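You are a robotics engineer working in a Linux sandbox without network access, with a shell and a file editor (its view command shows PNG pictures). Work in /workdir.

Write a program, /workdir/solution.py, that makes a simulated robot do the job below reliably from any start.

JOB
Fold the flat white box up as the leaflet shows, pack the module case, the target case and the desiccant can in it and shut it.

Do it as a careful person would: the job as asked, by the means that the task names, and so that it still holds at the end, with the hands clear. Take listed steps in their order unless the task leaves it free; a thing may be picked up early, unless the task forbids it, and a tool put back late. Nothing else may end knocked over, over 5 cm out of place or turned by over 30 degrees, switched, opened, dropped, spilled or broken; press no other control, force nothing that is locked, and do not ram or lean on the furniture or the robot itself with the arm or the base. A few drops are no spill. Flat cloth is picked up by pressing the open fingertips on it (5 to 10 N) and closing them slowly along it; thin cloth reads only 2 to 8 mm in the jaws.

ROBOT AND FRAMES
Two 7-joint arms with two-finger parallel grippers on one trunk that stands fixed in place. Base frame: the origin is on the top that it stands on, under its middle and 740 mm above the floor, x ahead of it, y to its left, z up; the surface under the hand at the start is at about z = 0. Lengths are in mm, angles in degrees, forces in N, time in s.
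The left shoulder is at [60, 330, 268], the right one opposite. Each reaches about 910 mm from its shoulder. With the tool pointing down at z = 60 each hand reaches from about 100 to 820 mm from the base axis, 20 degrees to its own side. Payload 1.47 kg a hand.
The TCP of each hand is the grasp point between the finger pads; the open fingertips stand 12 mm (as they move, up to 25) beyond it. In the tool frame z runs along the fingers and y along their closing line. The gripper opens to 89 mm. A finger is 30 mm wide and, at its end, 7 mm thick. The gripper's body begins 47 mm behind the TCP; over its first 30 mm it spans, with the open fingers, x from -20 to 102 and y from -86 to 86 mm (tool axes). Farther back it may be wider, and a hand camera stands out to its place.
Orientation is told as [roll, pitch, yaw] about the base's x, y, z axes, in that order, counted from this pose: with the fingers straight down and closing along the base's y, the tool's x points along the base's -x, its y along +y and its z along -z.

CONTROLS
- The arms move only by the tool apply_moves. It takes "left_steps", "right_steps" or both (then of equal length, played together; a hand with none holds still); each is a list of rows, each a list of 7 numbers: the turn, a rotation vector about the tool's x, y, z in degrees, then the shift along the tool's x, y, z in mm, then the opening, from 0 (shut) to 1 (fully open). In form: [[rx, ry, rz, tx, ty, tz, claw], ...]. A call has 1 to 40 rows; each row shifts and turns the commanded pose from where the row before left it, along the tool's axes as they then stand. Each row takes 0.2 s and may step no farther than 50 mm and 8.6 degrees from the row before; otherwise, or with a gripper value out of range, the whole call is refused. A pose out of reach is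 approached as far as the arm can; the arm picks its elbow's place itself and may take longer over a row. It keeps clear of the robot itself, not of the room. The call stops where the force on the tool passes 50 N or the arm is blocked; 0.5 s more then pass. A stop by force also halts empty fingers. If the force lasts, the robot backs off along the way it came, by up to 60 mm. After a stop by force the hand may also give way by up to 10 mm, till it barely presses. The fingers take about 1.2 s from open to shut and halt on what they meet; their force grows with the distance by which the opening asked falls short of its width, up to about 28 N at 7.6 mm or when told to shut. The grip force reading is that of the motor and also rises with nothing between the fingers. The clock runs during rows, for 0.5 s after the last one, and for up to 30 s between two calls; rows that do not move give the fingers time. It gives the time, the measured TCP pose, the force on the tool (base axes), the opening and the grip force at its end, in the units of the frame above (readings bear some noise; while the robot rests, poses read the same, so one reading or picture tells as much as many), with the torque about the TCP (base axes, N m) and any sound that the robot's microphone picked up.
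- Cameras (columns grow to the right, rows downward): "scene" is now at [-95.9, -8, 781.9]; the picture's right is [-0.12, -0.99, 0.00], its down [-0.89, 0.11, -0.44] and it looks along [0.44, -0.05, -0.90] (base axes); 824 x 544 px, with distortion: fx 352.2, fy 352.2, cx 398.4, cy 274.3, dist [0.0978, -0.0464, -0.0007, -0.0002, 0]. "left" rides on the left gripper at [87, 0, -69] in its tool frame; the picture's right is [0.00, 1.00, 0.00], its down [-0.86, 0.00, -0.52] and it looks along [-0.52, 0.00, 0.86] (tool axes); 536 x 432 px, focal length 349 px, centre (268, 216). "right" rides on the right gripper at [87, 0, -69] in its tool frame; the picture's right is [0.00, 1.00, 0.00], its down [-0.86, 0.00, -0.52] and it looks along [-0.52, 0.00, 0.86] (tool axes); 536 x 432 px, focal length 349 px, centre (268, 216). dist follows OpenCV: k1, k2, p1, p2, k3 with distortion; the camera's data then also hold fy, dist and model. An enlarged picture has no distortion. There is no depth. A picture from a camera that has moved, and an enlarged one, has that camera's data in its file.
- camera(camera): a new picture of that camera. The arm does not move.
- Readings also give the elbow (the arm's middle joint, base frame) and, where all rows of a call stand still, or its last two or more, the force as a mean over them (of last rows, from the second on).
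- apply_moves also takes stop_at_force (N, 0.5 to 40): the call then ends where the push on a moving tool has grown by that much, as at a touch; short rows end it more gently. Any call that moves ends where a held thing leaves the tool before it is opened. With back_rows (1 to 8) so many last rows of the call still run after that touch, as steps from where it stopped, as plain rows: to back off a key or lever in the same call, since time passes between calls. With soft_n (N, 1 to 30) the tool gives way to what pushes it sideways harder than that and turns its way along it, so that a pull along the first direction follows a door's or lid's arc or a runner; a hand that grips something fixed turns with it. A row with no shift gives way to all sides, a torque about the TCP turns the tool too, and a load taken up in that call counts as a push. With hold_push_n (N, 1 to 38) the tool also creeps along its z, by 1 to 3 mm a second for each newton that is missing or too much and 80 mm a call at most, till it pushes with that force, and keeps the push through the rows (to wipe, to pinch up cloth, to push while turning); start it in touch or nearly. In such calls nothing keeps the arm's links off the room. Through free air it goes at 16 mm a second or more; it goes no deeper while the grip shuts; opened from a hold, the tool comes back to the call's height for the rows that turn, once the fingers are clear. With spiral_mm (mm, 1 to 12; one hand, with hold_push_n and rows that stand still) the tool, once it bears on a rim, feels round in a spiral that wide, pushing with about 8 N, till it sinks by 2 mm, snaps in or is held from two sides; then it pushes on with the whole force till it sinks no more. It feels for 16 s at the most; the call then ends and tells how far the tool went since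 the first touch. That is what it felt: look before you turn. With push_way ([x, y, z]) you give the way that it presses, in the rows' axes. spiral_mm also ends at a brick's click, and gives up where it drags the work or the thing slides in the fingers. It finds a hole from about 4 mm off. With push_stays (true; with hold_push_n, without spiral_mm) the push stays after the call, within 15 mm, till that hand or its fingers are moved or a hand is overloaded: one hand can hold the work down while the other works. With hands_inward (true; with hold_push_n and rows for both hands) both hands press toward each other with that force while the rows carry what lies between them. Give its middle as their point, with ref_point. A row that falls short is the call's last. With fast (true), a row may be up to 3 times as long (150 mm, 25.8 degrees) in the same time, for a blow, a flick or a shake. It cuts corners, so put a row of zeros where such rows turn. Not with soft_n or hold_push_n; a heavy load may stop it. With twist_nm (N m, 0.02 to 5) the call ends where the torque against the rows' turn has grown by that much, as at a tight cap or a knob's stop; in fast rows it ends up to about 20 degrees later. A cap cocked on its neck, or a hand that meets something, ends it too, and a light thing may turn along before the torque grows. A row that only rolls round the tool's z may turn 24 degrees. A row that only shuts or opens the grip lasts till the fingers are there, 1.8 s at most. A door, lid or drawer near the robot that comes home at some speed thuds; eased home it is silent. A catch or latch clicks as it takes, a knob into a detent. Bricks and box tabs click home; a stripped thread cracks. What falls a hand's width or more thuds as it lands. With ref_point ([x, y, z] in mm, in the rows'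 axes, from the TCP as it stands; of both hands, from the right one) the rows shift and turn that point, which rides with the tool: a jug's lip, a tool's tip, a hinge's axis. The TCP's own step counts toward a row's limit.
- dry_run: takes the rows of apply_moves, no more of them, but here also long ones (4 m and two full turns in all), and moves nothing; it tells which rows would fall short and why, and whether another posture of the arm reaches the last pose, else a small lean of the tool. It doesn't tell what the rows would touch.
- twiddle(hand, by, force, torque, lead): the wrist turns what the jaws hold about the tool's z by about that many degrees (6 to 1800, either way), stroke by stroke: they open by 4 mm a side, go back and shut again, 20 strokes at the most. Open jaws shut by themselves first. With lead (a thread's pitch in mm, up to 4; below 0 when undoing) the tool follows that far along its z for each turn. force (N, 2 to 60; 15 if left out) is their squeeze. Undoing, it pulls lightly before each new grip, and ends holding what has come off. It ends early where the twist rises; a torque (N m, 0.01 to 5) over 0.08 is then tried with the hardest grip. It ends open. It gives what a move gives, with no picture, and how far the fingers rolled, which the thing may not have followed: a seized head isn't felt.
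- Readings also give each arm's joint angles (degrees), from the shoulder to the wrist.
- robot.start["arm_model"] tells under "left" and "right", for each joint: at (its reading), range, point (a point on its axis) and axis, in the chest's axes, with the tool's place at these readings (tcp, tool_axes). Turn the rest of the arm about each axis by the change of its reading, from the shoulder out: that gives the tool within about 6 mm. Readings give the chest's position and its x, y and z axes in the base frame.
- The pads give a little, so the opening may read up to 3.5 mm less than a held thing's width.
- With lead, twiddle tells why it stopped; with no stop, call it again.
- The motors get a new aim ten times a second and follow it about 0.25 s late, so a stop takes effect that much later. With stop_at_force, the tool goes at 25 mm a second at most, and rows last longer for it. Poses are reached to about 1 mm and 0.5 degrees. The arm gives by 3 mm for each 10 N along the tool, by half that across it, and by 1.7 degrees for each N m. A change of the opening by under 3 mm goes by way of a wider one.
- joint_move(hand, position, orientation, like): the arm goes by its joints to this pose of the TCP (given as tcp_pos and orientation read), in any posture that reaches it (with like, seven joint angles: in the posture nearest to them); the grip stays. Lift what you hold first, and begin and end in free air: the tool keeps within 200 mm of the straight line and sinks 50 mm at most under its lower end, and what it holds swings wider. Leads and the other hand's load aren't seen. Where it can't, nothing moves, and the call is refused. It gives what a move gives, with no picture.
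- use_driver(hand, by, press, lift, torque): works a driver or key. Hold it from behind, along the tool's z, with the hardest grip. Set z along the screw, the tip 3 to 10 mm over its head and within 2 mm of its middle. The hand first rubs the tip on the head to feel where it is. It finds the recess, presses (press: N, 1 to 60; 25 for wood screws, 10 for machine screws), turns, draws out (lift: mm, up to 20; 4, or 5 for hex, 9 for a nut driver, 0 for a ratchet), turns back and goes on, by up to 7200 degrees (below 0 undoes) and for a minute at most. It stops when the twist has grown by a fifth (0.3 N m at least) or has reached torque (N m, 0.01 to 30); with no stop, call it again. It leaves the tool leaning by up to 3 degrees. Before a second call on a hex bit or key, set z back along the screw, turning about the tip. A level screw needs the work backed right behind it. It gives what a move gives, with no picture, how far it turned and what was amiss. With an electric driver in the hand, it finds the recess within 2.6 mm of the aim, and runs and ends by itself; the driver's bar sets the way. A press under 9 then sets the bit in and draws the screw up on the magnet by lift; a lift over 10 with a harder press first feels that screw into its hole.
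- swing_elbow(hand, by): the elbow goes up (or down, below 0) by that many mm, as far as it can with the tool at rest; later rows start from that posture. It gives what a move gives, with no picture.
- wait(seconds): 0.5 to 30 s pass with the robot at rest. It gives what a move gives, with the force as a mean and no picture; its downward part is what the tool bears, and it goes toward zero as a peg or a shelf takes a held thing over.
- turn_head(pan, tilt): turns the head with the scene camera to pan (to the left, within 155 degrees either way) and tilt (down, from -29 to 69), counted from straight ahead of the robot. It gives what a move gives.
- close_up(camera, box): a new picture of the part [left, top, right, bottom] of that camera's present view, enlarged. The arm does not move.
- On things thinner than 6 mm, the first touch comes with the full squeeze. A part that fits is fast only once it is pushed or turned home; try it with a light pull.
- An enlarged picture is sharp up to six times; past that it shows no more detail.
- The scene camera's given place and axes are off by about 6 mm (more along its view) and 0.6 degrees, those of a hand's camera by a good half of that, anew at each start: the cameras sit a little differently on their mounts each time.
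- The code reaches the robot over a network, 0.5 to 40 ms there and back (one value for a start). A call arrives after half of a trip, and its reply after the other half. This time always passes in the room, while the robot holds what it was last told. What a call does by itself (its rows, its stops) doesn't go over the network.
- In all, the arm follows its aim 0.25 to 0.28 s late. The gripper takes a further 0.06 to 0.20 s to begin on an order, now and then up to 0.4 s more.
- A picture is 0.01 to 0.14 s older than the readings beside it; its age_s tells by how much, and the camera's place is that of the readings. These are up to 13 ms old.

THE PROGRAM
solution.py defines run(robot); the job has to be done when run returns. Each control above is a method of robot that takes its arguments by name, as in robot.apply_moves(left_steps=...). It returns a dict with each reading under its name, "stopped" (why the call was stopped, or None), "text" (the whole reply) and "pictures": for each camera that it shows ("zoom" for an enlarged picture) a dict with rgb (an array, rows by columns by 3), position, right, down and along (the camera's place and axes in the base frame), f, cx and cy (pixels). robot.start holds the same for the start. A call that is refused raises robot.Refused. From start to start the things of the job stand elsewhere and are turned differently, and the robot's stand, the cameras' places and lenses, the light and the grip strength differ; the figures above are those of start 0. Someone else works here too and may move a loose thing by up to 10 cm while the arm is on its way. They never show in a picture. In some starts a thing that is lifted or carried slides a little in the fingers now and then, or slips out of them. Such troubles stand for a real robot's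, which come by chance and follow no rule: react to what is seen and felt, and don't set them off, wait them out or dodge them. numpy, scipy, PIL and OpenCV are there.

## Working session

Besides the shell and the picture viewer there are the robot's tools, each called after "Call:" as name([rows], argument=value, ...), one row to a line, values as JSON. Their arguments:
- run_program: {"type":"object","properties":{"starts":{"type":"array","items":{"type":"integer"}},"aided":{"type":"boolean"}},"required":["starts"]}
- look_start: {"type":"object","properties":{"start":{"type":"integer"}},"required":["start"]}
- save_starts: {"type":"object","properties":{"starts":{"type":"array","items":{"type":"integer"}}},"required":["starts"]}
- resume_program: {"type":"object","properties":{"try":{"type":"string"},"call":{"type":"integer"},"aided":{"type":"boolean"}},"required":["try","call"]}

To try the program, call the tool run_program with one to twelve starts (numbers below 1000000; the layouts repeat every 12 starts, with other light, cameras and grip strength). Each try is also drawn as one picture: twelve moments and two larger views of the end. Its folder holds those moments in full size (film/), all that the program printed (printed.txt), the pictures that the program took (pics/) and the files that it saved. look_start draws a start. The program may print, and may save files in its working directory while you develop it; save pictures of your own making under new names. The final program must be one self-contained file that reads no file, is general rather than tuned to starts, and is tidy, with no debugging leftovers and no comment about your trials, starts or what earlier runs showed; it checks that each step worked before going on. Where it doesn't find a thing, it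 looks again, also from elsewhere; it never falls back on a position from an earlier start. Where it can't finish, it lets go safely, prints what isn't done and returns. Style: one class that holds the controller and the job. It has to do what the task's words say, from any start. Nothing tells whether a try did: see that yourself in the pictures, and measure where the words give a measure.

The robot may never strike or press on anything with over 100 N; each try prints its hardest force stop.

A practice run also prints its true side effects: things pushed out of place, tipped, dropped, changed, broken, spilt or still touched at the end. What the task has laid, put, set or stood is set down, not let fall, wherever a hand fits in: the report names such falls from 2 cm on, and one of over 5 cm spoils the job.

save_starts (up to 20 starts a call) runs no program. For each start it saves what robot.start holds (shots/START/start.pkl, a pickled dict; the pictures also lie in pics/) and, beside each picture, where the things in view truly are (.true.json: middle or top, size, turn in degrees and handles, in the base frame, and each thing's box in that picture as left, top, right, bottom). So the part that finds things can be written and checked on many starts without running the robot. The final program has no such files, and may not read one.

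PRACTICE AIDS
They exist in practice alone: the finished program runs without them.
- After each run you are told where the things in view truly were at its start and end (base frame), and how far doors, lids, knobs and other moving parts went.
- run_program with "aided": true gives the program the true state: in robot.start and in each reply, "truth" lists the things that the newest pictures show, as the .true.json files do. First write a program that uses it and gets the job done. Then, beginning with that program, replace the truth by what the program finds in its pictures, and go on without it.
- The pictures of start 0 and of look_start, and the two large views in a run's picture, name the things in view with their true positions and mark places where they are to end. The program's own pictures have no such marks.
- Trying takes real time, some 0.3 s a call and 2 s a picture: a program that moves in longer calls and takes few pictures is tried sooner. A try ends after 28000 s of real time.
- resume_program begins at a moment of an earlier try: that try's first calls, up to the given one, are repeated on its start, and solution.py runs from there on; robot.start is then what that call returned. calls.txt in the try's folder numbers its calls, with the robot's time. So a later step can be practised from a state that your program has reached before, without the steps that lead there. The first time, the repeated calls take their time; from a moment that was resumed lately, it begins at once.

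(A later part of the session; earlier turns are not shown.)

Call:
run_program(starts=[0,1,2,3,4,5,6,7,8,9,10,11], aided=true)

```text
start 0: the program ran to its end; ended at 37 s after 28 calls; force stops 0; side effects: none; picture: runs/051_start0/film.png
truly, at the start (base frame, mm): flat white box middle [139.0, 170.0, 2.0], turned -176.0 degrees; module case middle [517.0, -288.0, 10.0], turned -38.0 degrees; flat white box inside top [140.0, 168.0, 3.0], turned -176.0 degrees; target case middle [329.0, -383.0, 11.0], turned -169.0 degrees; desiccant can middle [308.0, -312.0, 14.0], turned -43.0 degrees; leaflet middle [448.0, 248.0, 133.0], turned -84.0 degrees; flat white box left back ear middle [252.0, 77.0, 2.0], turned to 0.0 degrees (shut 90.0, open 0.0); flat white box left lid wing middle [249.0, -23.0, 2.0], turned to 0.0 degrees (shut 90.0, open 0.0); flat white box left side middle [245.0, 177.0, 2.0], turned to 0.0 degrees (shut 90.0, open 0.0); flat white box back wall middle [146.0, 69.0, 2.0], turned to -0.0 degrees (shut 90.0, open 0.0); hex key middle [499.0, -152.0, 1.0], turned -78.0 degrees; flat white box lid middle [153.0, -27.0, 2.0], turned to 0.0 degrees (shut 90.0, open 0.0); flat white box left front ear middle [238.0, 279.0, 2.0], turned to 0.0 degrees (shut 90.0, open 0.0); flat white box lid flap middle [159.0, -118.0, 2.0], turned to 0.0 degrees (shut 90.0, open 0.0)
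truly, at the end (base frame, mm): flat white box middle [139.0, 170.0, 2.0], turned -176.0 degrees; flat white box inside top [140.0, 168.0, 3.0], turned -176.0 degrees; flat white box left back ear middle [252.0, 77.0, 2.0], turned to 0.0 degrees (shut 90.0, open 0.0); flat white box left lid wing middle [249.0, -23.0, 2.0], turned to 0.0 degrees (shut 90.0, open 0.0); flat white box back wall middle [146.0, 69.0, 2.0], turned to -0.0 degrees (shut 90.0, open 0.0); flat white box lid middle [153.0, -27.0, 2.0], turned to 0.0 degrees (shut 90.0, open 0.0); flat white box left side middle [245.0, 177.0, 2.0], turned to 0.0 degrees (shut 90.0, open 0.0); flat white box lid flap middle [159.0, -118.0, 2.0], turned to 0.0 degrees (shut 90.0, open 0.0); flat white box right lid wing middle [56.0, -36.0, 2.0], turned to 0.0 degrees (shut 90.0, open 0.0); flat white box right back ear middle [41.0, 63.0, 2.0], turned to 0.0 degrees (shut 90.0, open 0.0); leaflet middle [448.0, 248.0, 133.0], turned -84.0 degrees; flat white box left front ear middle [238.0, 279.0, 2.0], turned to 0.0 degrees (shut 90.0, open 0.0); flat white box right side middle [34.0, 163.0, 2.0], turned to 0.0 degrees (shut 90.0, open 0.0); flat white box front wall middle [133.0, 271.0, 2.0], turned to -0.0 degrees (shut 90.0, open 0.0); hex key middle [259.0, -212.0, 2.0], turned -104.0 degrees; flat white box wall top middle [131.0, 294.0, 2.0], turned to 0.0 degrees (shut 90.0, open 0.0)
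truly, parts that move: flat white box left back ear turns from 90 (shut) to 0 (open) degrees: 0 at the start, 0 to 0 on the way, 0 at the end; flat white box left lid wing turns from 90 (shut) to 0 (open) degrees: 0 at the start, 0 to 0 on the way, 0 at the end; flat white box left side turns from 90 (shut) to 0 (open) degrees: 0 at the start, 0 to 0 on the way, 0 at the end; flat white box back wall turns from 90 (shut) to 0 (open) degrees: -0 at the start, -0 to -0 on the way, -0 at the end; flat white box lid turns from 90 (shut) to 0 (open) degrees: 0 at the start, 0 to 0 on the way, 0 at the end; flat white box left front ear turns from 90 (shut) to 0 (open) degrees: 0 at the start, 0 to 0 on the way, 0 at the end; flat white box lid flap turns from 90 (shut) to 0 (open) degrees: 0 at the start, 0 to 0 on the way, 0 at the end; flat white box front wall turns from 90 (shut) to 0 (open) degrees: -0 at the start, -0 to -0 on the way, -0 at the end

start 1: the program ran to its end; ended at 35 s after 28 calls; force stops 0; side effects: none; picture: runs/051_start1/film.png
truly, at the start (base frame, mm): flat white box middle [175.0, -138.0, 2.0], turned 37.0 degrees; module case middle [255.0, -564.0, 10.0], turned 169.0 degrees; flat white box inside top [174.0, -137.0, 3.0], turned 37.0 degrees; target case middle [280.0, -410.0, 11.0], turned -169.0 degrees; leaflet middle [503.0, -39.0, 133.0], turned -87.0 degrees; flat white box right front ear middle [321.0, -156.0, 2.0], turned to 0.0 degrees (shut 90.0, open 0.0); flat white box right side middle [260.0, -74.0, 2.0], turned to 0.0 degrees (shut 90.0, open 0.0); flat white box right back ear middle [199.0, 6.0, 2.0], turned to 0.0 degrees (shut 90.0, open 0.0); test socket middle [100.0, -979.0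, 6.0], turned -95.0 degrees; test socket middle [182.0, -979.0, 6.0], turned -84.0 degrees; flat white box front wall middle [236.0, -219.0, 2.0], turned to -0.0 degrees (shut 90.0, open 0.0); flat white box wall top middle [250.0, -237.0, 2.0], turned to 0.0 degrees (shut 90.0, open 0.0); flat white box inner wall middle [263.0, -255.0, 2.0], turned to 0.0 degrees (shut 90.0, open 0.0); test socket middle [100.0, -1045.0, 6.0], turned -86.0 degrees
truly, at the end (base frame, mm): flat white box middle [175.0, -138.0, 2.0], turned 37.0 degrees; module case middle [255.0, -564.0, 10.0], turned 169.0 degrees; flat white box inside top [174.0, -137.0, 3.0], turned 37.0 degrees; target case middle [280.0, -410.0, 11.0], turned -169.0 degrees; flat white box right back ear middle [199.0, 6.0, 2.0], turned to 0.0 degrees (shut 90.0, open 0.0); flat white box right side middle [260.0, -74.0, 2.0], turned to 0.0 degrees (shut 90.0, open 0.0); flat white box right lid wing middle [132.0, 79.0, 2.0], turned to 0.0 degrees (shut 90.0, open 0.0); flat white box back wall middle [114.0, -57.0, 2.0], turned to -0.0 degrees (shut 90.0, open 0.0); flat white box lid middle [56.0, 19.0, 2.0], turned to 0.0 degrees (shut 90.0, open 0.0); flat white box right front ear middle [321.0, -156.0, 2.0], turned to 0.0 degrees (shut 90.0, open 0.0); leaflet middle [503.0, -39.0, 133.0], turned -87.0 degrees; flat white box lid flap middle [1.0, 92.0, 2.0], turned to 0.0 degrees (shut 90.0, open 0.0); flat white box front wall middle [236.0, -219.0, 2.0], turned to -0.0 degrees (shut 90.0, open 0.0); flat white box left back ear middle [30.0, -122.0, 2.0], turned to 0.0 degrees (shut 90.0, open 0.0); flat white box wall top middle [250.0, -237.0, 2.0], turned to 0.0 degrees (shut 90.0, open 0.0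); flat white box left lid wing middle [-22.0, -37.0, 2.0], turned to 0.0 degrees (shut 90.0, open 0.0)
truly, parts that move: flat white box right front ear turns from 90 (shut) to 0 (open) degrees: 0 at the start, 0 to 0 on the way, 0 at the end; flat white box right side turns from 90 (shut) to 0 (open) degrees: 0 at the start, 0 to 0 on the way, 0 at the end; flat white box right back ear turns from 90 (shut) to 0 (open) degrees: 0 at the start, 0 to 0 on the way, 0 at the end; flat white box front wall turns from 90 (shut) to 0 (open) degrees: -0 at the start, -0 to -0 on the way, -0 at the end; flat white box wall top turns from 90 (shut) to 0 (open) degrees: 0 at the start, 0 to 0 on the way, 0 at the end; flat white box inner wall turns from 90 (shut) to 0 (open) degrees: 0 at the start, 0 to 0 on the way, 0 at the end; flat white box left front ear turns from 90 (shut) to 0 (open) degrees: 0 at the start, 0 to 0 on the way, 0 at the end; flat white box right lid wing turns from 90 (shut) to 0 (open) degrees: 0 at the start, 0 to 0 on the way, 0 at the end

start 2: the program ran to its end; ended at 35 s after 28 calls; force stops 0; side effects: none; picture: runs/051_start2/film.png
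truly, at the start (base frame, mm): flat white box middle [176.0, 149.0, 2.0], turned -161.0 degrees; module case middle [510.0, -83.0, 10.0], turned 142.0 degrees; flat white box inside top [177.0, 148.0, 3.0], turned -161.0 degrees; target case middle [387.0, -248.0, 11.0], turned 95.0 degrees; desiccant can middle [256.0, -283.0, 14.0], turned 160.0 degrees; leaflet middle [491.0, 256.0, 133.0], turned -95.0 degrees; flat white box left back ear middle [309.0, 89.0, 2.0], turned to 0.0 degrees (shut 90.0, open 0.0); flat white box left side middle [276.0, 184.0, 2.0], turned to 0.0 degrees (shut 90.0, open 0.0); hex key middle [499.0, -152.0, 1.0], turned -78.0 degrees; hex key middle [291.0, -230.0, 2.0], turned -135.0 degrees; flat white box left lid wing middle [333.0, -8.0, 2.0], turned to 0.0 degrees (shut 90.0, open 0.0); flat white box left front ear middle [243.0, 281.0, 2.0], turned to 0.0 degrees (shut 90.0, open 0.0); flat white box lid flap middle [271.0, -124.0, 2.0], turned to 0.0 degrees (shut 90.0, open 0.0); flat white box back wall middle [209.0, 54.0, 2.0], turned to -0.0 degrees (shut 90.0, open 0.0); flat white box lid middle [241.0, -37.0, 2.0], turned to 0.0 degrees (shut 90.0, open 0.0); flat white box front wall middle [143.0, 245.0, 2.0], turned to -0.0 degrees (shut 90.0, open 0.0)
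truly, at the end (base frame, mm): flat white box middle [176.0, 149.0, 2.0], turned -161.0 degrees; flat white box inside top [177.0, 148.0, 3.0], turned -161.0 degrees; target case middle [387.0, -248.0, 11.0], turned 95.0 degrees; flat white box back wall middle [209.0, 54.0, 2.0], turned to -0.0 degrees (shut 90.0, open 0.0); flat white box left back ear middle [309.0, 89.0, 2.0], turned to 0.0 degrees (shut 90.0, open 0.0); flat white box lid middle [241.0, -37.0, 2.0], turned to 0.0 degrees (shut 90.0, open 0.0); flat white box left lid wing middle [333.0, -8.0, 2.0], turned to 0.0 degrees (shut 90.0, open 0.0); flat white box right back ear middle [109.0, 20.0, 2.0], turned to 0.0 degrees (shut 90.0, open 0.0); flat white box left side middle [276.0, 184.0, 2.0], turned to 0.0 degrees (shut 90.0, open 0.0); flat white box right lid wing middle [150.0, -71.0, 2.0], turned to 0.0 degrees (shut 90.0, open 0.0); flat white box lid flap middle [271.0, -124.0, 2.0], turned to 0.0 degrees (shut 90.0, open 0.0); flat white box right side middle [76.0, 114.0, 2.0], turned to 0.0 degrees (shut 90.0, open 0.0); flat white box front wall middle [143.0, 245.0, 2.0], turned to -0.0 degrees (shut 90.0, open 0.0); flat white box left front ear middle [243.0, 281.0, 2.0], turned to 0.0 degrees (shut 90.0, open 0.0); leaflet middle [491.0, 256.0, 133.0], turned -95.0 degrees; flat white box wall top middle [135.0, 267.0, 2.0], turned to 0.0 degrees (shut 90.0, open 0.0)
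truly, parts that move: flat white box left back ear turns from 90 (shut) to 0 (open) degrees: 0 at the start, 0 to 0 on the way, 0 at the end; flat white box left side turns from 90 (shut) to 0 (open) degrees: 0 at the start, 0 to 0 on the way, 0 at the end; flat white box left lid wing turns from 90 (shut) to 0 (open) degrees: 0 at the start, 0 to 0 on the way, 0 at the end; flat white box left front ear turns from 90 (shut) to 0 (open) degrees: 0 at the start, 0 to 0 on the way, 0 at the end; flat white box lid flap turns from 90 (shut) to 0 (open) degrees: 0 at the start, 0 to 0 on the way, 0 at the end; flat white box back wall turns from 90 (shut) to 0 (open) degrees: -0 at the start, -0 to -0 on the way, -0 at the end; flat white box lid turns from 90 (shut) to 0 (open) degrees: 0 at the start, 0 to 0 on the way, 0 at the end; flat white box front wall turns from 90 (shut) to 0 (open) degrees: -0 at the start, -0 to -0 on the way, -0 at the end

start 3: the program ran to its end; ended at 36 s after 28 calls; force stops 0; side effects: none; picture: runs/051_start3/film.png
truly, at the start (base frame, mm): flat white box middle [214.0, -83.0, 2.0], turned 35.0 degrees; module case middle [507.0, -382.0, 12.0], turned -86.0 degrees; flat white box inside top [213.0, -81.0, 3.0], turned 35.0 degrees; target case middle [227.0, -336.0, 13.0], turned -117.0 degrees; desiccant can middle [185.0, -421.0, 14.0], turned -39.0 degrees; leaflet middle [498.0, 105.0, 133.0], turned -82.0 degrees; flat white box right front ear middle [360.0, -106.0, 2.0], turned to 0.0 degrees (shut 90.0, open 0.0); flat white box right side middle [301.0, -22.0, 2.0], turned to 0.0 degrees (shut 90.0, open 0.0); flat white box right back ear middle [243.0, 60.0, 2.0], turned to 0.0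 degrees (shut 90.0, open 0.0); flat white box front wall middle [272.0, -166.0, 2.0], turned to -0.0 degrees (shut 90.0, open 0.0); flat white box wall top middle [285.0, -185.0, 2.0], turned to 0.0 degrees (shut 90.0, open 0.0); flat white box inner wall middle [298.0, -203.0, 2.0], turned to 0.0 degrees (shut 90.0, open 0.0); test socket middle [182.0, -879.0, 6.0], turned -84.0 degrees; test socket middle [100.0, -879.0, 6.0], turned -95.0 degrees; hex key middle [482.0, -310.0, 1.0], turned -97.0 degrees; flat white box back wall middle [156.0, 0.0, 2.0], turned to -0.0 degrees (shut 90.0, open 0.0)
truly, at the end (base frame, mm): flat white box middle [214.0, -83.0, 2.0], turned 35.0 degrees; module case middle [507.0, -382.0, 12.0], turned -86.0 degrees; flat white box inside top [213.0, -81.0, 3.0], turned 35.0 degrees; flat white box right back ear middle [243.0, 60.0, 2.0], turned to 0.0 degrees (shut 90.0, open 0.0); flat white box right side middle [301.0, -22.0, 2.0], turned to 0.0 degrees (shut 90.0, open 0.0); flat white box back wall middle [156.0, 0.0, 2.0], turned to -0.0 degrees (shut 90.0, open 0.0); flat white box right lid wing middle [179.0, 136.0, 2.0], turned to 0.0 degrees (shut 90.0, open 0.0); flat white box lid middle [101.0, 79.0, 2.0], turned to 0.0 degrees (shut 90.0, open 0.0); flat white box right front ear middle [360.0, -106.0, 2.0], turned to 0.0 degrees (shut 90.0, open 0.0); leaflet middle [498.0, 105.0, 133.0], turned -82.0 degrees; flat white box front wall middle [272.0, -166.0, 2.0], turned to -0.0 degrees (shut 90.0, open 0.0); flat white box left back ear middle [70.0, -61.0, 2.0], turned to 0.0 degrees (shut 90.0, open 0.0); flat white box left side middle [127.0, -143.0, 2.0], turned to 0.0 degrees (shut 90.0, open 0.0);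 flat white box wall top middle [285.0, -185.0, 2.0], turned to 0.0 degrees (shut 90.0, open 0.0); flat white box left lid wing middle [20.0, 26.0, 2.0], turned to 0.0 degrees (shut 90.0, open 0.0); flat white box lid flap middle [49.0, 154.0, 2.0], turned to 0.0 degrees (shut 90.0, open 0.0)
truly, parts that move: flat white box right front ear turns from 90 (shut) to 0 (open) degrees: 0 at the start, 0 to 0 on the way, 0 at the end; flat white box right side turns from 90 (shut) to 0 (open) degrees: 0 at the start, 0 to 0 on the way, 0 at the end; flat white box right back ear turns from 90 (shut) to 0 (open) degrees: 0 at the start, 0 to 0 on the way, 0 at the end; flat white box front wall turns from 90 (shut) to 0 (open) degrees: -0 at the start, -0 to -0 on the way, -0 at the end; flat white box wall top turns from 90 (shut) to 0 (open) degrees: 0 at the start, 0 to 0 on the way, 0 at the end; flat white box inner wall turns from 90 (shut) to 0 (open) degrees: 0 at the start, 0 to 0 on the way, 0 at the end; flat white box back wall turns from 90 (shut) to 0 (open) degrees: -0 at the start, -0 to -0 on the way, -0 at the end; flat white box right lid wing turns from 90 (shut) to 0 (open) degrees: 0 at the start, 0 to 0 on the way, 0 at the end

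start 4: the program ran to its end; ended at 36 s after 28 calls; force stops 0; side effects: none; picture: runs/051_start4/film.png
truly, at the start (base frame, mm): flat white box middle [159.0, 160.0, 2.0], turned 18.0 degrees; module case middle [597.0, -381.0, 10.0], turned 93.0 degrees; flat white box inside top [159.0, 162.0, 3.0], turned 18.0 degrees; target case middle [460.0, -285.0, 13.0], turned -125.0 degrees; desiccant can middle [459.0, -373.0, 14.0], turned 17.0 degrees; leaflet middle [514.0, 74.0, 133.0], turned -95.0 degrees; hex key middle [478.0, -217.0, 1.0], turned -100.0 degrees; hex key middle [259.0, -312.0, 2.0], turned -104.0 degrees; flat white box right front ear middle [291.0, 95.0, 2.0], turned to 0.0 degrees (shut 90.0, open 0.0); flat white box right side middle [261.0, 192.0, 2.0], turned to 0.0 degrees (shut 90.0, open 0.0); flat white box inner wall middle [204.0, 20.0, 2.0], turned to 0.0 degrees (shut 90.0, open 0.0); flat white box wall top middle [197.0, 42.0, 2.0], turned to 0.0 degrees (shut 90.0, open 0.0); flat white box front wall middle [190.0, 64.0, 2.0], turned to -0.0 degrees (shut 90.0, open 0.0); flat white box right back ear middle [230.0, 288.0, 2.0], turned to 0.0 degrees (shut 90.0, open 0.0); flat white box left front ear middle [89.0, 30.0, 2.0], turned to 0.0 degrees (shut 90.0, open 0.0)
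truly, at the end (base frame, mm): flat white box middle [159.0, 160.0, 2.0], turned 18.0 degrees; module case middle [597.0, -381.0, 10.0], turned 93.0 degrees; flat white box inside top [159.0, 162.0, 3.0], turned 18.0 degrees; target case middle [460.0, -285.0, 13.0], turned -125.0 degrees; desiccant can middle [459.0, -373.0, 14.0], turned 17.0 degrees; flat white box inner wall middle [204.0, 20.0, 2.0], turned to 0.0 degrees (shut 90.0, open 0.0); flat white box wall top middle [197.0, 42.0, 2.0], turned to 0.0 degrees (shut 90.0, open 0.0); flat white box front wall middle [190.0, 64.0, 2.0], turned to -0.0 degrees (shut 90.0, open 0.0); flat white box right front ear middle [291.0, 95.0, 2.0], turned to 0.0 degrees (shut 90.0, open 0.0); flat white box right side middle [261.0, 192.0, 2.0], turned to 0.0 degrees (shut 90.0, open 0.0); flat white box left front ear middle [89.0, 30.0, 2.0], turned to 0.0 degrees (shut 90.0, open 0.0); flat white box left side middle [58.0, 128.0, 2.0], turned to 0.0 degrees (shut 90.0, open 0.0); leaflet middle [514.0, 74.0, 133.0], turned -95.0 degrees; flat white box back wall middle [129.0, 257.0, 2.0], turned to -0.0 degrees (shut 90.0, open 0.0); flat white box right back ear middle [230.0, 288.0, 2.0], turned to 0.0 degrees (shut 90.0, open 0.0); flat white box left back ear middle [28.0, 224.0, 2.0], turned to 0.0 degrees (shut 90.0, open 0.0)
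truly, parts that move: flat white box right front ear turns from 90 (shut) to 0 (open) degrees: 0 at the start, 0 to 0 on the way, 0 at the end; flat white box right side turns from 90 (shut) to 0 (open) degrees: 0 at the start, 0 to 0 on the way, 0 at the end; flat white box inner wall turns from 90 (shut) to 0 (open) degrees: 0 at the start, 0 to 0 on the way, 0 at the end; flat white box wall top turns from 90 (shut) to 0 (open) degrees: 0 at the start, 0 to 0 on the way, 0 at the end; flat white box front wall turns from 90 (shut) to 0 (open) degrees: -0 at the start, -0 to -0 on the way, -0 at the end; flat white box right back ear turns from 90 (shut) to 0 (open) degrees: 0 at the start, 0 to 0 on the way, 0 at the end; flat white box left front ear turns from 90 (shut) to 0 (open) degrees: 0 at the start, 0 to 0 on the way, 0 at the end; flat white box right lid wing turns from 90 (shut) to 0 (open) degrees: 0 at the start, 0 to 0 on the way, 0 at the end

start 5: the program ran to its end; ended at 37 s after 28 calls; force stops 0; side effects: none; picture: runs/051_start5/film.png
truly, at the start (base frame, mm): flat white box middle [151.0, 62.0, 2.0], turned 4.0 degrees; module case middle [413.0, -608.0, 10.0], turned -53.0 degrees; flat white box inside top [151.0, 63.0, 3.0], turned 4.0 degrees; target case middle [367.0, -454.0, 11.0], turned -54.0 degrees; desiccant can middle [248.0, -412.0, 16.0], turned 45.0 degrees; leaflet middle [507.0, 48.0, 133.0], turned -96.0 degrees; flat white box right front ear middle [264.0, -33.0, 2.0], turned to 0.0 degrees (shut 90.0, open 0.0); flat white box right side middle [257.0, 69.0, 2.0], turned to 0.0 degrees (shut 90.0, open 0.0); flat white box inner wall middle [162.0, -85.0, 2.0], turned to 0.0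 degrees (shut 90.0, open 0.0); flat white box wall top middle [160.0, -62.0, 2.0], turned to 0.0 degrees (shut 90.0, open 0.0); flat white box front wall middle [158.0, -39.0, 2.0], turned to -0.0 degrees (shut 90.0, open 0.0); hex key middle [499.0, -352.0, 1.0], turned -78.0 degrees; flat white box right back ear middle [249.0, 170.0, 2.0], turned to 0.0 degrees (shut 90.0, open 0.0); test socket middle [182.0, -979.0, 6.0], turned -84.0 degrees; test socket middle [100.0, -979.0, 6.0], turned -95.0 degrees; hex key middle [259.0, -412.0, 2.0], turned -104.0 degrees
truly, at the end (base frame, mm): flat white box middle [151.0, 62.0, 2.0], turned 4.0 degrees; flat white box inside top [151.0, 63.0, 3.0], turned 4.0 degrees; flat white box right side middle [257.0, 69.0, 2.0], turned to 0.0 degrees (shut 90.0, open 0.0); flat white box right front ear middle [264.0, -33.0, 2.0], turned to 0.0 degrees (shut 90.0, open 0.0); flat white box front wall middle [158.0, -39.0, 2.0], turned to -0.0 degrees (shut 90.0, open 0.0); flat white box right back ear middle [249.0, 170.0, 2.0], turned to 0.0 degrees (shut 90.0, open 0.0); flat white box wall top middle [160.0, -62.0, 2.0], turned to 0.0 degrees (shut 90.0, open 0.0); flat white box inner wall middle [162.0, -85.0, 2.0], turned to 0.0 degrees (shut 90.0, open 0.0); flat white box back wall middle [144.0, 163.0, 2.0], turned to -0.0 degrees (shut 90.0, open 0.0); leaflet middle [507.0, 48.0, 133.0], turned -96.0 degrees; flat white box left side middle [45.0, 54.0, 2.0], turned to 0.0 degrees (shut 90.0, open 0.0); flat white box left front ear middle [53.0, -48.0, 2.0], turned to 0.0 degrees (shut 90.0, open 0.0); flat white box right lid wing middle [233.0, 268.0, 2.0], turned to 0.0 degrees (shut 90.0, open 0.0); flat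 white box left back ear middle [38.0, 154.0, 2.0], turned to 0.0 degrees (shut 90.0, open 0.0); flat white box lid middle [137.0, 258.0, 2.0], turned to 0.0 degrees (shut 90.0, open 0.0); flat white box left lid wing middle [40.0, 254.0, 2.0], turned to 0.0 degrees (shut 90.0, open 0.0)
truly, parts that move: flat white box right front ear turns from 90 (shut) to 0 (open) degrees: 0 at the start, 0 to 0 on the way, 0 at the end; flat white box right side turns from 90 (shut) to 0 (open) degrees: 0 at the start, 0 to 0 on the way, 0 at the end; flat white box inner wall turns from 90 (shut) to 0 (open) degrees: 0 at the start, 0 to 0 on the way, 0 at the end; flat white box wall top turns from 90 (shut) to 0 (open) degrees: 0 at the start, 0 to 0 on the way, 0 at the end; flat white box front wall turns from 90 (shut) to 0 (open) degrees: -0 at the start, -0 to -0 on the way, -0 at the end; flat white box right back ear turns from 90 (shut) to 0 (open) degrees: 0 at the start, 0 to 0 on the way, 0 at the end; flat white box right lid wing turns from 90 (shut) to 0 (open) degrees: 0 at the start, 0 to 0 on the way, 0 at the end; flat white box lid turns from 90 (shut) to 0 (open) degrees: 0 at the start, 0 to 0 on the way, 0 at the end

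start 6: the program ran to its end; ended at 37 s after 28 calls; force stops 0; side effects: none; picture: runs/051_start6/film.png
truly, at the start (base frame, mm): flat white box middle [132.0, 174.0, 2.0], turned -7.0 degrees; module case middle [563.0, -504.0, 10.0], turned -82.0 degrees; flat white box inside top [132.0, 176.0, 3.0], turned -7.0 degrees; target case middle [432.0, -290.0, 11.0], turned 116.0 degrees; desiccant can middle [314.0, -497.0, 14.0], turned -151.0 degrees; leaflet middle [498.0, 17.0, 133.0], turned -89.0 degrees; hex key middle [259.0, -412.0, 2.0], turned -104.0 degrees; hex key middle [499.0, -352.0, 1.0], turned -78.0 degrees
truly, at the end (base frame, mm): flat white box middle [132.0, 174.0, 2.0], turned -7.0 degrees; module case middle [563.0, -504.0, 10.0], turned -82.0 degrees; flat white box inside top [132.0, 176.0, 3.0], turned -7.0 degrees; target case middle [432.0, -290.0, 11.0], turned 116.0 degrees; desiccant can middle [314.0, -497.0, 14.0], turned -151.0 degrees; flat white box right front ear middle [225.0, 60.0, 2.0], turned to 0.0 degrees (shut 90.0, open 0.0); flat white box right side middle [238.0, 162.0, 2.0], turned to 0.0 degrees (shut 90.0, open 0.0); flat white box wall top middle [118.0, 51.0, 2.0], turned to 0.0 degrees (shut 90.0, open 0.0); flat white box front wall middle [120.0, 74.0, 2.0], turned to -0.0 degrees (shut 90.0, open 0.0); flat white box inner wall middle [115.0, 29.0, 2.0], turned to 0.0 degrees (shut 90.0, open 0.0); leaflet middle [498.0, 17.0, 133.0], turned -89.0 degrees; flat white box right back ear middle [249.0, 262.0, 2.0], turned to 0.0 degrees (shut 90.0, open 0.0); flat white box left front ear middle [15.0, 85.0, 2.0], turned to 0.0 degrees (shut 90.0, open 0.0); flat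 white box back wall middle [144.0, 275.0, 2.0], turned to -0.0 degrees (shut 90.0, open 0.0); flat white box left side middle [27.0, 187.0, 2.0], turned to 0.0 degrees (shut 90.0, open 0.0); flat white box right lid wing middle [251.0, 362.0, 2.0], turned to 0.0 degrees (shut 90.0, open 0.0)
truly, parts that move: flat white box right lid wing turns from 90 (shut) to 0 (open) degrees: 0 at the start, 0 to 0 on the way, 0 at the end; flat white box back wall turns from 90 (shut) to 0 (open) degrees: -0 at the start, -0 to -0 on the way, -0 at the end; flat white box lid turns from 90 (shut) to 0 (open) degrees: 0 at the start, 0 to 0 on the way, 0 at the end; flat white box right back ear turns from 90 (shut) to 0 (open) degrees: 0 at the start, 0 to 0 on the way, 0 at the end; flat white box right side turns from 90 (shut) to 0 (open) degrees: 0 at the start, 0 to 0 on the way, 0 at the end; flat white box right front ear turns from 90 (shut) to 0 (open) degrees: 0 at the start, 0 to 0 on the way, 0 at the end; flat white box lid flap turns from 90 (shut) to 0 (open) degrees: 0 at the start, 0 to 0 on the way, 0 at the end; flat white box left lid wing turns from 90 (shut) to 0 (open) degrees: 0 at the start, 0 to 0 on the way, 0 at the end

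start 7: the program ran to its end; ended at 36 s after 28 calls; force stops 0; side effects: none; picture: runs/051_start7/film.png
truly, at the start (base frame, mm): flat white box middle [215.0, 29.0, 2.0], turned 167.0 degrees; module case middle [398.0, -433.0, 10.0], turned 74.0 degrees; flat white box inside top [214.0, 27.0, 3.0], turned 167.0 degrees; target case middle [289.0, -375.0, 11.0], turned -14.0 degrees; desiccant can middle [332.0, -224.0, 14.0], turned -134.0 degrees; leaflet middle [504.0, -22.0, 133.0], turned -93.0 degrees; flat white box left back ear middle [296.0, -92.0, 2.0], turned to 0.0 degrees (shut 90.0, open 0.0); flat white box left side middle [318.0, 6.0, 2.0], turned to 0.0 degrees (shut 90.0, open 0.0); flat white box left lid wing middle [266.0, -187.0, 2.0], turned to 0.0 degrees (shut 90.0, open 0.0); flat white box left front ear middle [340.0, 106.0, 2.0], turned to 0.0 degrees (shut 90.0, open 0.0); hex key middle [499.0, -352.0, 1.0], turned -78.0 degrees; flat white box back wall middle [193.0, -70.0, 2.0], turned to -0.0 degrees (shut 90.0, open 0.0); hex key middle [259.0, -412.0, 2.0], turned -104.0 degrees; flat white box lid middle [172.0, -164.0, 2.0], turned to 0.0 degrees (shut 90.0, open 0.0); flat white box front wall middle [237.0, 128.0, 2.0], turned to -0.0 degrees (shut 90.0, open 0.0); flat white box wall top middle [242.0, 150.0, 2.0], turned to 0.0 degrees (shut 90.0, open 0.0)
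truly, at the end (base frame, mm): flat white box middle [215.0, 29.0, 2.0], turned 167.0 degrees; module case middle [398.0, -433.0, 10.0], turned 74.0 degrees; flat white box inside top [214.0, 27.0, 3.0], turned 167.0 degrees; target case middle [289.0, -375.0, 11.0], turned -14.0 degrees; desiccant can middle [332.0, -224.0, 14.0], turned -134.0 degrees; flat white box left side middle [318.0, 6.0, 2.0], turned to 0.0 degrees (shut 90.0, open 0.0); flat white box front wall middle [237.0, 128.0, 2.0], turned to -0.0 degrees (shut 90.0, open 0.0); flat white box wall top middle [242.0, 150.0, 2.0], turned to 0.0 degrees (shut 90.0, open 0.0); flat white box left front ear middle [340.0, 106.0, 2.0], turned to 0.0 degrees (shut 90.0, open 0.0); flat white box back wall middle [193.0, -70.0, 2.0], turned to -0.0 degrees (shut 90.0, open 0.0); flat white box inner wall middle [247.0, 172.0, 2.0], turned to 0.0 degrees (shut 90.0, open 0.0); flat white box right side middle [111.0, 52.0, 2.0], turned to 0.0 degrees (shut 90.0, open 0.0); flat white box left back ear middle [296.0, -92.0, 2.0], turned to 0.0 degrees (shut 90.0, open 0.0); flat white box right front ear middle [134.0, 152.0, 2.0], turned to 0.0 degrees (shut 90.0, open 0.0); flat white box right back ear middle [90.0, -46.0, 2.0], turned to 0.0 degrees (shut 90.0, open 0.0); leaflet middle [504.0, -22.0, 133.0], turned -93.0 degrees
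truly, parts that move: flat white box left back ear turns from 90 (shut) to 0 (open) degrees: 0 at the start, 0 to 0 on the way, 0 at the end; flat white box left side turns from 90 (shut) to 0 (open) degrees: 0 at the start, 0 to 0 on the way, 0 at the end; flat white box left lid wing turns from 90 (shut) to 0 (open) degrees: 0 at the start, 0 to 0 on the way, 0 at the end; flat white box left front ear turns from 90 (shut) to 0 (open) degrees: 0 at the start, 0 to 0 on the way, 0 at the end; flat white box back wall turns from 90 (shut) to 0 (open) degrees: -0 at the start, -0 to -0 on the way, -0 at the end; flat white box lid turns from 90 (shut) to 0 (open) degrees: 0 at the start, 0 to 0 on the way, 0 at the end; flat white box front wall turns from 90 (shut) to 0 (open) degrees: -0 at the start, -0 to -0 on the way, -0 at the end; flat white box wall top turns from 90 (shut) to 0 (open) degrees: 0 at the start, 0 to 0 on the way, 0 at the end

start 8: the program ran to its end; ended at 36 s after 28 calls; force stops 0; side effects: none; picture: runs/051_start8/film.png
truly, at the start (base frame, mm): flat white box middle [164.0, 176.0, 2.0], turned 174.0 degrees; module case middle [374.0, -217.0, 10.0], turned -60.0 degrees; flat white box inside top [163.0, 174.0, 3.0], turned 174.0 degrees; target case middle [432.0, -399.0, 11.0], turned 115.0 degrees; desiccant can middle [530.0, -240.0, 15.0], turned 120.0 degrees; leaflet middle [498.0, 138.0, 133.0], turned -86.0 degrees; hex key middle [494.0, -199.0, 1.0], turned -47.0 degrees; hex key middle [259.0, -262.0, 2.0], turned -104.0 degrees; flat white box left side middle [269.0, 165.0, 2.0], turned to 0.0 degrees (shut 90.0, open 0.0); flat white box left back ear middle [259.0, 65.0, 2.0],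 turned to 0.0 degrees (shut 90.0, open 0.0); flat white box left front ear middle [280.0, 267.0, 2.0], turned to 0.0 degrees (shut 90.0, open 0.0); flat white box left lid wing middle [239.0, -33.0, 2.0], turned to 0.0 degrees (shut 90.0, open 0.0); flat white box back wall middle [153.0, 75.0, 2.0], turned to -0.0 degrees (shut 90.0, open 0.0); flat white box front wall middle [174.0, 276.0, 2.0], turned to -0.0 degrees (shut 90.0, open 0.0); flat white box wall top middle [176.0, 299.0, 2.0], turned to 0.0 degrees (shut 90.0, open 0.0); flat white box lid flap middle [134.0, -112.0, 2.0], turned to 0.0 degrees (shut 90.0, open 0.0)
truly, at the end (base frame, mm): flat white box middle [164.0, 176.0, 2.0], turned 174.0 degrees; module case middle [374.0, -217.0, 10.0], turned -60.0 degrees; flat white box inside top [163.0, 174.0, 3.0], turned 174.0 degrees; target case middle [432.0, -399.0, 11.0], turned 115.0 degrees; desiccant can middle [530.0, -240.0, 15.0], turned 120.0 degrees; flat white box left back ear middle [259.0, 65.0, 2.0], turned to 0.0 degrees (shut 90.0, open 0.0); flat white box left lid wing middle [239.0, -33.0, 2.0], turned to 0.0 degrees (shut 90.0, open 0.0); flat white box back wall middle [153.0, 75.0, 2.0], turned to -0.0 degrees (shut 90.0, open 0.0); flat white box lid middle [143.0, -21.0, 2.0], turned to 0.0 degrees (shut 90.0, open 0.0); flat white box left side middle [269.0, 165.0, 2.0], turned to 0.0 degrees (shut 90.0, open 0.0); flat white box lid flap middle [134.0, -112.0, 2.0], turned to 0.0 degrees (shut 90.0, open 0.0); flat white box right back ear middle [48.0, 87.0, 2.0], turned to 0.0 degrees (shut 90.0, open 0.0); flat white box right lid wing middle [47.0, -13.0, 2.0], turned to 0.0 degrees (shut 90.0, open 0.0); leaflet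 middle [498.0, 138.0, 133.0], turned -86.0 degrees; flat white box left front ear middle [280.0, 267.0, 2.0], turned to 0.0 degrees (shut 90.0, open 0.0); flat white box right side middle [58.0, 187.0, 2.0], turned to 0.0 degrees (shut 90.0, open 0.0)
truly, parts that move: flat white box left side turns from 90 (shut) to 0 (open) degrees: 0 at the start, 0 to 0 on the way, 0 at the end; flat white box left back ear turns from 90 (shut) to 0 (open) degrees: 0 at the start, 0 to 0 on the way, 0 at the end; flat white box left front ear turns from 90 (shut) to 0 (open) degrees: 0 at the start, 0 to 0 on the way, 0 at the end; flat white box left lid wing turns from 90 (shut) to 0 (open) degrees: 0 at the start, 0 to 0 on the way, 0 at the end; flat white box back wall turns from 90 (shut) to 0 (open) degrees: -0 at the start, -0 to -0 on the way, -0 at the end; flat white box front wall turns from 90 (shut) to 0 (open) degrees: -0 at the start, -0 to -0 on the way, -0 at the end; flat white box wall top turns from 90 (shut) to 0 (open) degrees: 0 at the start, 0 to 0 on the way, 0 at the end; flat white box lid flap turns from 90 (shut) to 0 (open) degrees: 0 at the start, 0 to 0 on the way, 0 at the end

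start 9: the program ran to its end; ended at 37 s after 28 calls; force stops 0; side effects: none; picture: runs/051_start9/film.png
truly, at the start (base frame, mm): flat white box middle [177.0, 50.0, 2.0], turned 47.0 degrees; module case middle [452.0, -343.0, 10.0], turned 175.0 degrees; flat white box inside top [176.0, 51.0, 3.0], turned 47.0 degrees; target case middle [250.0, -393.0, 11.0], turned 74.0 degrees; desiccant can middle [585.0, -246.0, 14.0], turned 151.0 degrees; leaflet middle [510.0, 189.0, 133.0], turned -91.0 degrees; hex key middle [499.0, -152.0, 1.0], turned -78.0 degrees; flat white box right front ear middle [324.0, 57.0, 2.0], turned to 0.0 degrees (shut 90.0, open 0.0); flat white box inner wall middle [284.0, -51.0, 2.0], turned to 0.0 degrees (shut 90.0, open 0.0); flat white box wall top middle [267.0, -35.0, 2.0], turned to 0.0 degrees (shut 90.0, open 0.0); flat white box front wall middle [251.0, -19.0, 2.0], turned to -0.0 degrees (shut 90.0, open 0.0); flat white box right side middle [250.0, 127.0, 2.0], turned to 0.0 degrees (shut 90.0, open 0.0); hex key middle [259.0, -212.0, 2.0], turned -104.0 degrees; flat white box left front ear middle [179.0, -97.0, 2.0], turned to 0.0 degrees (shut 90.0, open 0.0)
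truly, at the end (base frame, mm): flat white box middle [177.0, 50.0, 2.0], turned 47.0 degrees; module case middle [452.0, -343.0, 10.0], turned 175.0 degrees; flat white box inside top [176.0, 51.0, 3.0], turned 47.0 degrees; target case middle [250.0, -393.0, 11.0], turned 74.0 degrees; desiccant can middle [585.0, -246.0, 14.0], turned 151.0 degrees; flat white box front wall middle [251.0, -19.0, 2.0], turned to -0.0 degrees (shut 90.0, open 0.0); flat white box right front ear middle [324.0, 57.0, 2.0], turned to 0.0 degrees (shut 90.0, open 0.0); flat white box wall top middle [267.0, -35.0, 2.0], turned to 0.0 degrees (shut 90.0, open 0.0); flat white box right side middle [250.0, 127.0, 2.0], turned to 0.0 degrees (shut 90.0, open 0.0); flat white box inner wall middle [284.0, -51.0, 2.0], turned to 0.0 degrees (shut 90.0, open 0.0); flat white box left front ear middle [179.0, -97.0, 2.0], turned to 0.0 degrees (shut 90.0, open 0.0); flat white box left side middle [104.0, -27.0, 2.0], turned to 0.0 degrees (shut 90.0, open 0.0); flat white box back wall middle [103.0, 119.0, 2.0], turned to -0.0 degrees (shut 90.0, open 0.0); flat white box right back ear middle [176.0, 196.0, 2.0], turned to 0.0 degrees (shut 90.0, open 0.0); flat white box left back ear middle [31.0, 42.0, 2.0], turned to 0.0 degrees (shut 90.0, open 0.0); leaflet middle [510.0, 189.0, 133.0], turned -91.0 degrees
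truly, parts that move: flat white box right front ear turns from 90 (shut) to 0 (open) degrees: 0 at the start, 0 to 0 on the way, 0 at the end; flat white box inner wall turns from 90 (shut) to 0 (open) degrees: 0 at the start, 0 to 0 on the way, 0 at the end; flat white box wall top turns from 90 (shut) to 0 (open) degrees: 0 at the start, 0 to 0 on the way, 0 at the end; flat white box front wall turns from 90 (shut) to 0 (open) degrees: -0 at the start, -0 to -0 on the way, -0 at the end; flat white box right side turns from 90 (shut) to 0 (open) degrees: 0 at the start, 0 to 0 on the way, 0 at the end; flat white box left front ear turns from 90 (shut) to 0 (open) degrees: 0 at the start, 0 to 0 on the way, 0 at the end; flat white box right back ear turns from 90 (shut) to 0 (open) degrees: 0 at the start, 0 to 0 on the way, 0 at the end; flat white box right lid wing turns from 90 (shut) to 0 (open) degrees: 0 at the start, 0 to 0 on the way, 0 at the end

start 10: the program ran to its end; ended at 36 s after 28 calls; force stops 0; side effects: none; picture: runs/051_start10/film.png
truly, at the start (base frame, mm): flat white box middle [214.0, 250.0, 2.0], turned 180.0 degrees; module case middle [420.0, -355.0, 10.0], turned -120.0 degrees; flat white box inside top [214.0, 249.0, 3.0], turned 180.0 degrees; desiccant can middle [362.0, 78.0, 14.0], turned 161.0 degrees; leaflet middle [505.0, 130.0, 133.0], turned -93.0 degrees; hex key middle [499.0, -152.0, 1.0], turned -78.0 degrees; flat white box left side middle [320.0, 250.0, 2.0], turned to 0.0 degrees (shut 90.0, open 0.0); flat white box left back ear middle [319.0, 149.0, 2.0], turned to 0.0 degrees (shut 90.0, open 0.0); flat white box left front ear middle [321.0, 352.0, 2.0], turned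 to 0.0 degrees (shut 90.0, open 0.0); flat white box left lid wing middle [309.0, 50.0, 2.0], turned to 0.0 degrees (shut 90.0, open 0.0); flat white box back wall middle [213.0, 149.0, 2.0], turned to -0.0 degrees (shut 90.0, open 0.0); flat white box lid flap middle [212.0, -38.0, 2.0], turned to 0.0 degrees (shut 90.0, open 0.0); flat white box front wall middle [215.0, 352.0, 2.0], turned to -0.0 degrees (shut 90.0, open 0.0); flat white box wall top middle [215.0, 375.0, 2.0], turned to 0.0 degrees (shut 90.0, open 0.0); flat white box lid middle [213.0, 53.0, 2.0], turned to 0.0 degrees (shut 90.0, open 0.0); flat white box inner wall middle [215.0, 397.0, 2.0], turned to 0.0 degrees (shut 90.0, open 0.0)
truly, at the end (base frame, mm): flat white box middle [214.0, 250.0, 2.0], turned 180.0 degrees; module case middle [420.0, -355.0, 10.0], turned -120.0 degrees; flat white box inside top [214.0, 249.0, 3.0], turned 180.0 degrees; target case middle [187.0, -192.0, 11.0], turned 80.0 degrees; desiccant can middle [362.0, 78.0, 14.0], turned 161.0 degrees; flat white box lid middle [213.0, 53.0, 2.0], turned to 0.0 degrees (shut 90.0, open 0.0); flat white box left lid wing middle [309.0, 50.0, 2.0], turned to 0.0 degrees (shut 90.0, open 0.0); flat white box lid flap middle [212.0, -38.0, 2.0], turned to 0.0 degrees (shut 90.0, open 0.0); flat white box back wall middle [213.0, 149.0, 2.0], turned to -0.0 degrees (shut 90.0, open 0.0); flat white box left back ear middle [319.0, 149.0, 2.0], turned to 0.0 degrees (shut 90.0, open 0.0); flat white box right lid wing middle [116.0, 51.0, 2.0], turned to 0.0 degrees (shut 90.0, open 0.0); flat white box right back ear middle [108.0, 151.0, 2.0], turned to 0.0 degrees (shut 90.0, open 0.0); leaflet middle [505.0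, 130.0, 133.0], turned -93.0 degrees; flat white box left side middle [320.0, 250.0, 2.0], turned to 0.0 degrees (shut 90.0, open 0.0); flat white box right side middle [108.0, 251.0, 2.0], turned to 0.0 degrees (shut 90.0, open 0.0); flat white box left front ear middle [321.0, 352.0, 2.0], turned to 0.0 degrees (shut 90.0, open 0.0)
truly, parts that move: flat white box left side turns from 90 (shut) to 0 (open) degrees: 0 at the start, 0 to 0 on the way, 0 at the end; flat white box left back ear turns from 90 (shut) to 0 (open) degrees: 0 at the start, 0 to 0 on the way, 0 at the end; flat white box left front ear turns from 90 (shut) to 0 (open) degrees: 0 at the start, 0 to 0 on the way, 0 at the end; flat white box left lid wing turns from 90 (shut) to 0 (open) degrees: 0 at the start, 0 to 0 on the way, 0 at the end; flat white box back wall turns from 90 (shut) to 0 (open) degrees: -0 at the start, -0 to -0 on the way, -0 at the end; flat white box lid flap turns from 90 (shut) to 0 (open) degrees: 0 at the start, 0 to 0 on the way, 0 at the end; flat white box front wall turns from 90 (shut) to 0 (open) degrees: -0 at the start, -0 to -0 on the way, -0 at the end; flat white box wall top turns from 90 (shut) to 0 (open) degrees: 0 at the start, 0 to 0 on the way, 0 at the end

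start 11: the program ran to its end; ended at 37 s after 28 calls; force stops 0; side effects: none; picture: runs/051_start11/film.png
truly, at the start (base frame, mm): flat white box middle [194.0, 20.0, 2.0], turned 36.0 degrees; module case middle [460.0, -548.0, 10.0], turned 173.0 degrees; flat white box inside top [193.0, 21.0, 3.0], turned 36.0 degrees; desiccant can middle [473.0, -305.0, 15.0], turned 104.0 degrees; leaflet middle [495.0, -37.0, 133.0], turned -83.0 degrees; flat white box right front ear middle [340.0, 0.0, 2.0], turned to 0.0 degrees (shut 90.0, open 0.0); flat white box inner wall middle [281.0, -98.0, 2.0], turned to 0.0 degrees (shut 90.0, open 0.0); flat white box wall top middle [268.0, -80.0, 2.0], turned to 0.0 degrees (shut 90.0, open 0.0); flat white box front wall middle [255.0, -62.0, 2.0], turned to -0.0 degrees (shut 90.0, open 0.0); flat white box right side middle [280.0, 83.0, 2.0], turned to 0.0 degrees (shut 90.0, open 0.0); hex key middle [259.0, -412.0, 2.0], turned -104.0 degrees; hex key middle [499.0, -352.0, 1.0], turned -78.0 degrees; flat white box left front ear middle [170.0, -125.0, 2.0], turned to 0.0 degrees (shut 90.0, open 0.0); flat white box right back ear middle [220.0, 164.0, 2.0], turned to 0.0 degrees (shut 90.0, open 0.0); flat white box left side middle [109.0, -43.0, 2.0], turned to 0.0 degrees (shut 90.0, open 0.0); flat white box back wall middle [134.0, 101.0, 2.0], turned to -0.0 degrees (shut 90.0, open 0.0)
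truly, at the end (base frame, mm): flat white box middle [194.0, 20.0, 2.0], turned 36.0 degrees; module case middle [460.0, -548.0, 10.0], turned 173.0 degrees; flat white box inside top [193.0, 21.0, 3.0], turned 36.0 degrees; desiccant can middle [473.0, -305.0, 15.0], turned 104.0 degrees; flat white box right side middle [280.0, 83.0, 2.0], turned to 0.0 degrees (shut 90.0, open 0.0); flat white box right front ear middle [340.0, 0.0, 2.0], turned to 0.0 degrees (shut 90.0, open 0.0); flat white box front wall middle [255.0, -62.0, 2.0], turned to -0.0 degrees (shut 90.0, open 0.0); flat white box wall top middle [268.0, -80.0, 2.0], turned to 0.0 degrees (shut 90.0, open 0.0); flat white box right back ear middle [220.0, 164.0, 2.0], turned to 0.0 degrees (shut 90.0, open 0.0); flat white box back wall middle [134.0, 101.0, 2.0], turned to -0.0 degrees (shut 90.0, open 0.0); flat white box inner wall middle [281.0, -98.0, 2.0], turned to 0.0 degrees (shut 90.0, open 0.0); flat white box left side middle [109.0, -43.0, 2.0], turned to 0.0 degrees (shut 90.0, open 0.0); flat white box left front ear middle [170.0, -125.0, 2.0], turned to 0.0 degrees (shut 90.0, open 0.0); flat white box left back ear middle [50.0, 38.0, 2.0], turned to 0.0 degrees (shut 90.0, open 0.0); leaflet middle [495.0, -37.0, 133.0], turned -83.0 degrees; flat white box right lid wing middle [154.0, 238.0, 2.0], turned to 0.0 degrees (shut 90.0, open 0.0)
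truly, parts that move: flat white box right front ear turns from 90 (shut) to 0 (open) degrees: 0 at the start, 0 to 0 on the way, 0 at the end; flat white box inner wall turns from 90 (shut) to 0 (open) degrees: 0 at the start, 0 to 0 on the way, 0 at the end; flat white box wall top turns from 90 (shut) to 0 (open) degrees: 0 at the start, 0 to 0 on the way, 0 at the end; flat white box front wall turns from 90 (shut) to 0 (open) degrees: -0 at the start, -0 to -0 on the way, -0 at the end; flat white box right side turns from 90 (shut) to 0 (open) degrees: 0 at the start, 0 to 0 on the way, 0 at the end; flat white box left front ear turns from 90 (shut) to 0 (open) degrees: 0 at the start, 0 to 0 on the way, 0 at the end; flat white box right back ear turns from 90 (shut) to 0 (open) degrees: 0 at the start, 0 to 0 on the way, 0 at the end; flat white box left side turns from 90 (shut) to 0 (open) degrees: 0 at the start, 0 to 0 on the way, 0 at the end
```

```bash
cd /workdir; ls -d runs/05[1-9]* runs/06*; cat runs/05[1-9]*/log.txt runs/06*/log.txt | cut -c1-200; ls -l --time-style=full-iso runs/05[1-9]*/calls.txt runs/06*/calls.txt | awk '{print $7}' | cut -c1-8 | xargs
```

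```text
runs/051_start0
runs/051_start1
runs/051_start10
runs/051_start11
runs/051_start2
runs/051_start3
runs/051_start4
runs/051_start5
runs/051_start6
runs/051_start7
runs/051_start8
runs/051_start9
  <1> ELBOW [113.9, 423.2, 542.5]
  <1> ELBOW [36.4, 422.4, 545.6]
00:00:00 00:00:00 00:00:00 00:00:00 00:00:00 00:00:00 00:00:00 00:00:00 00:00:00 00:00:00 00:00:00 00:00:00ls: cannot access 'runs/06*': No such file or directory
cat: 'runs/06*/log.txt': No such file or directory
ls: cannot access 'runs/06*/calls.txt': No such file or directory
```

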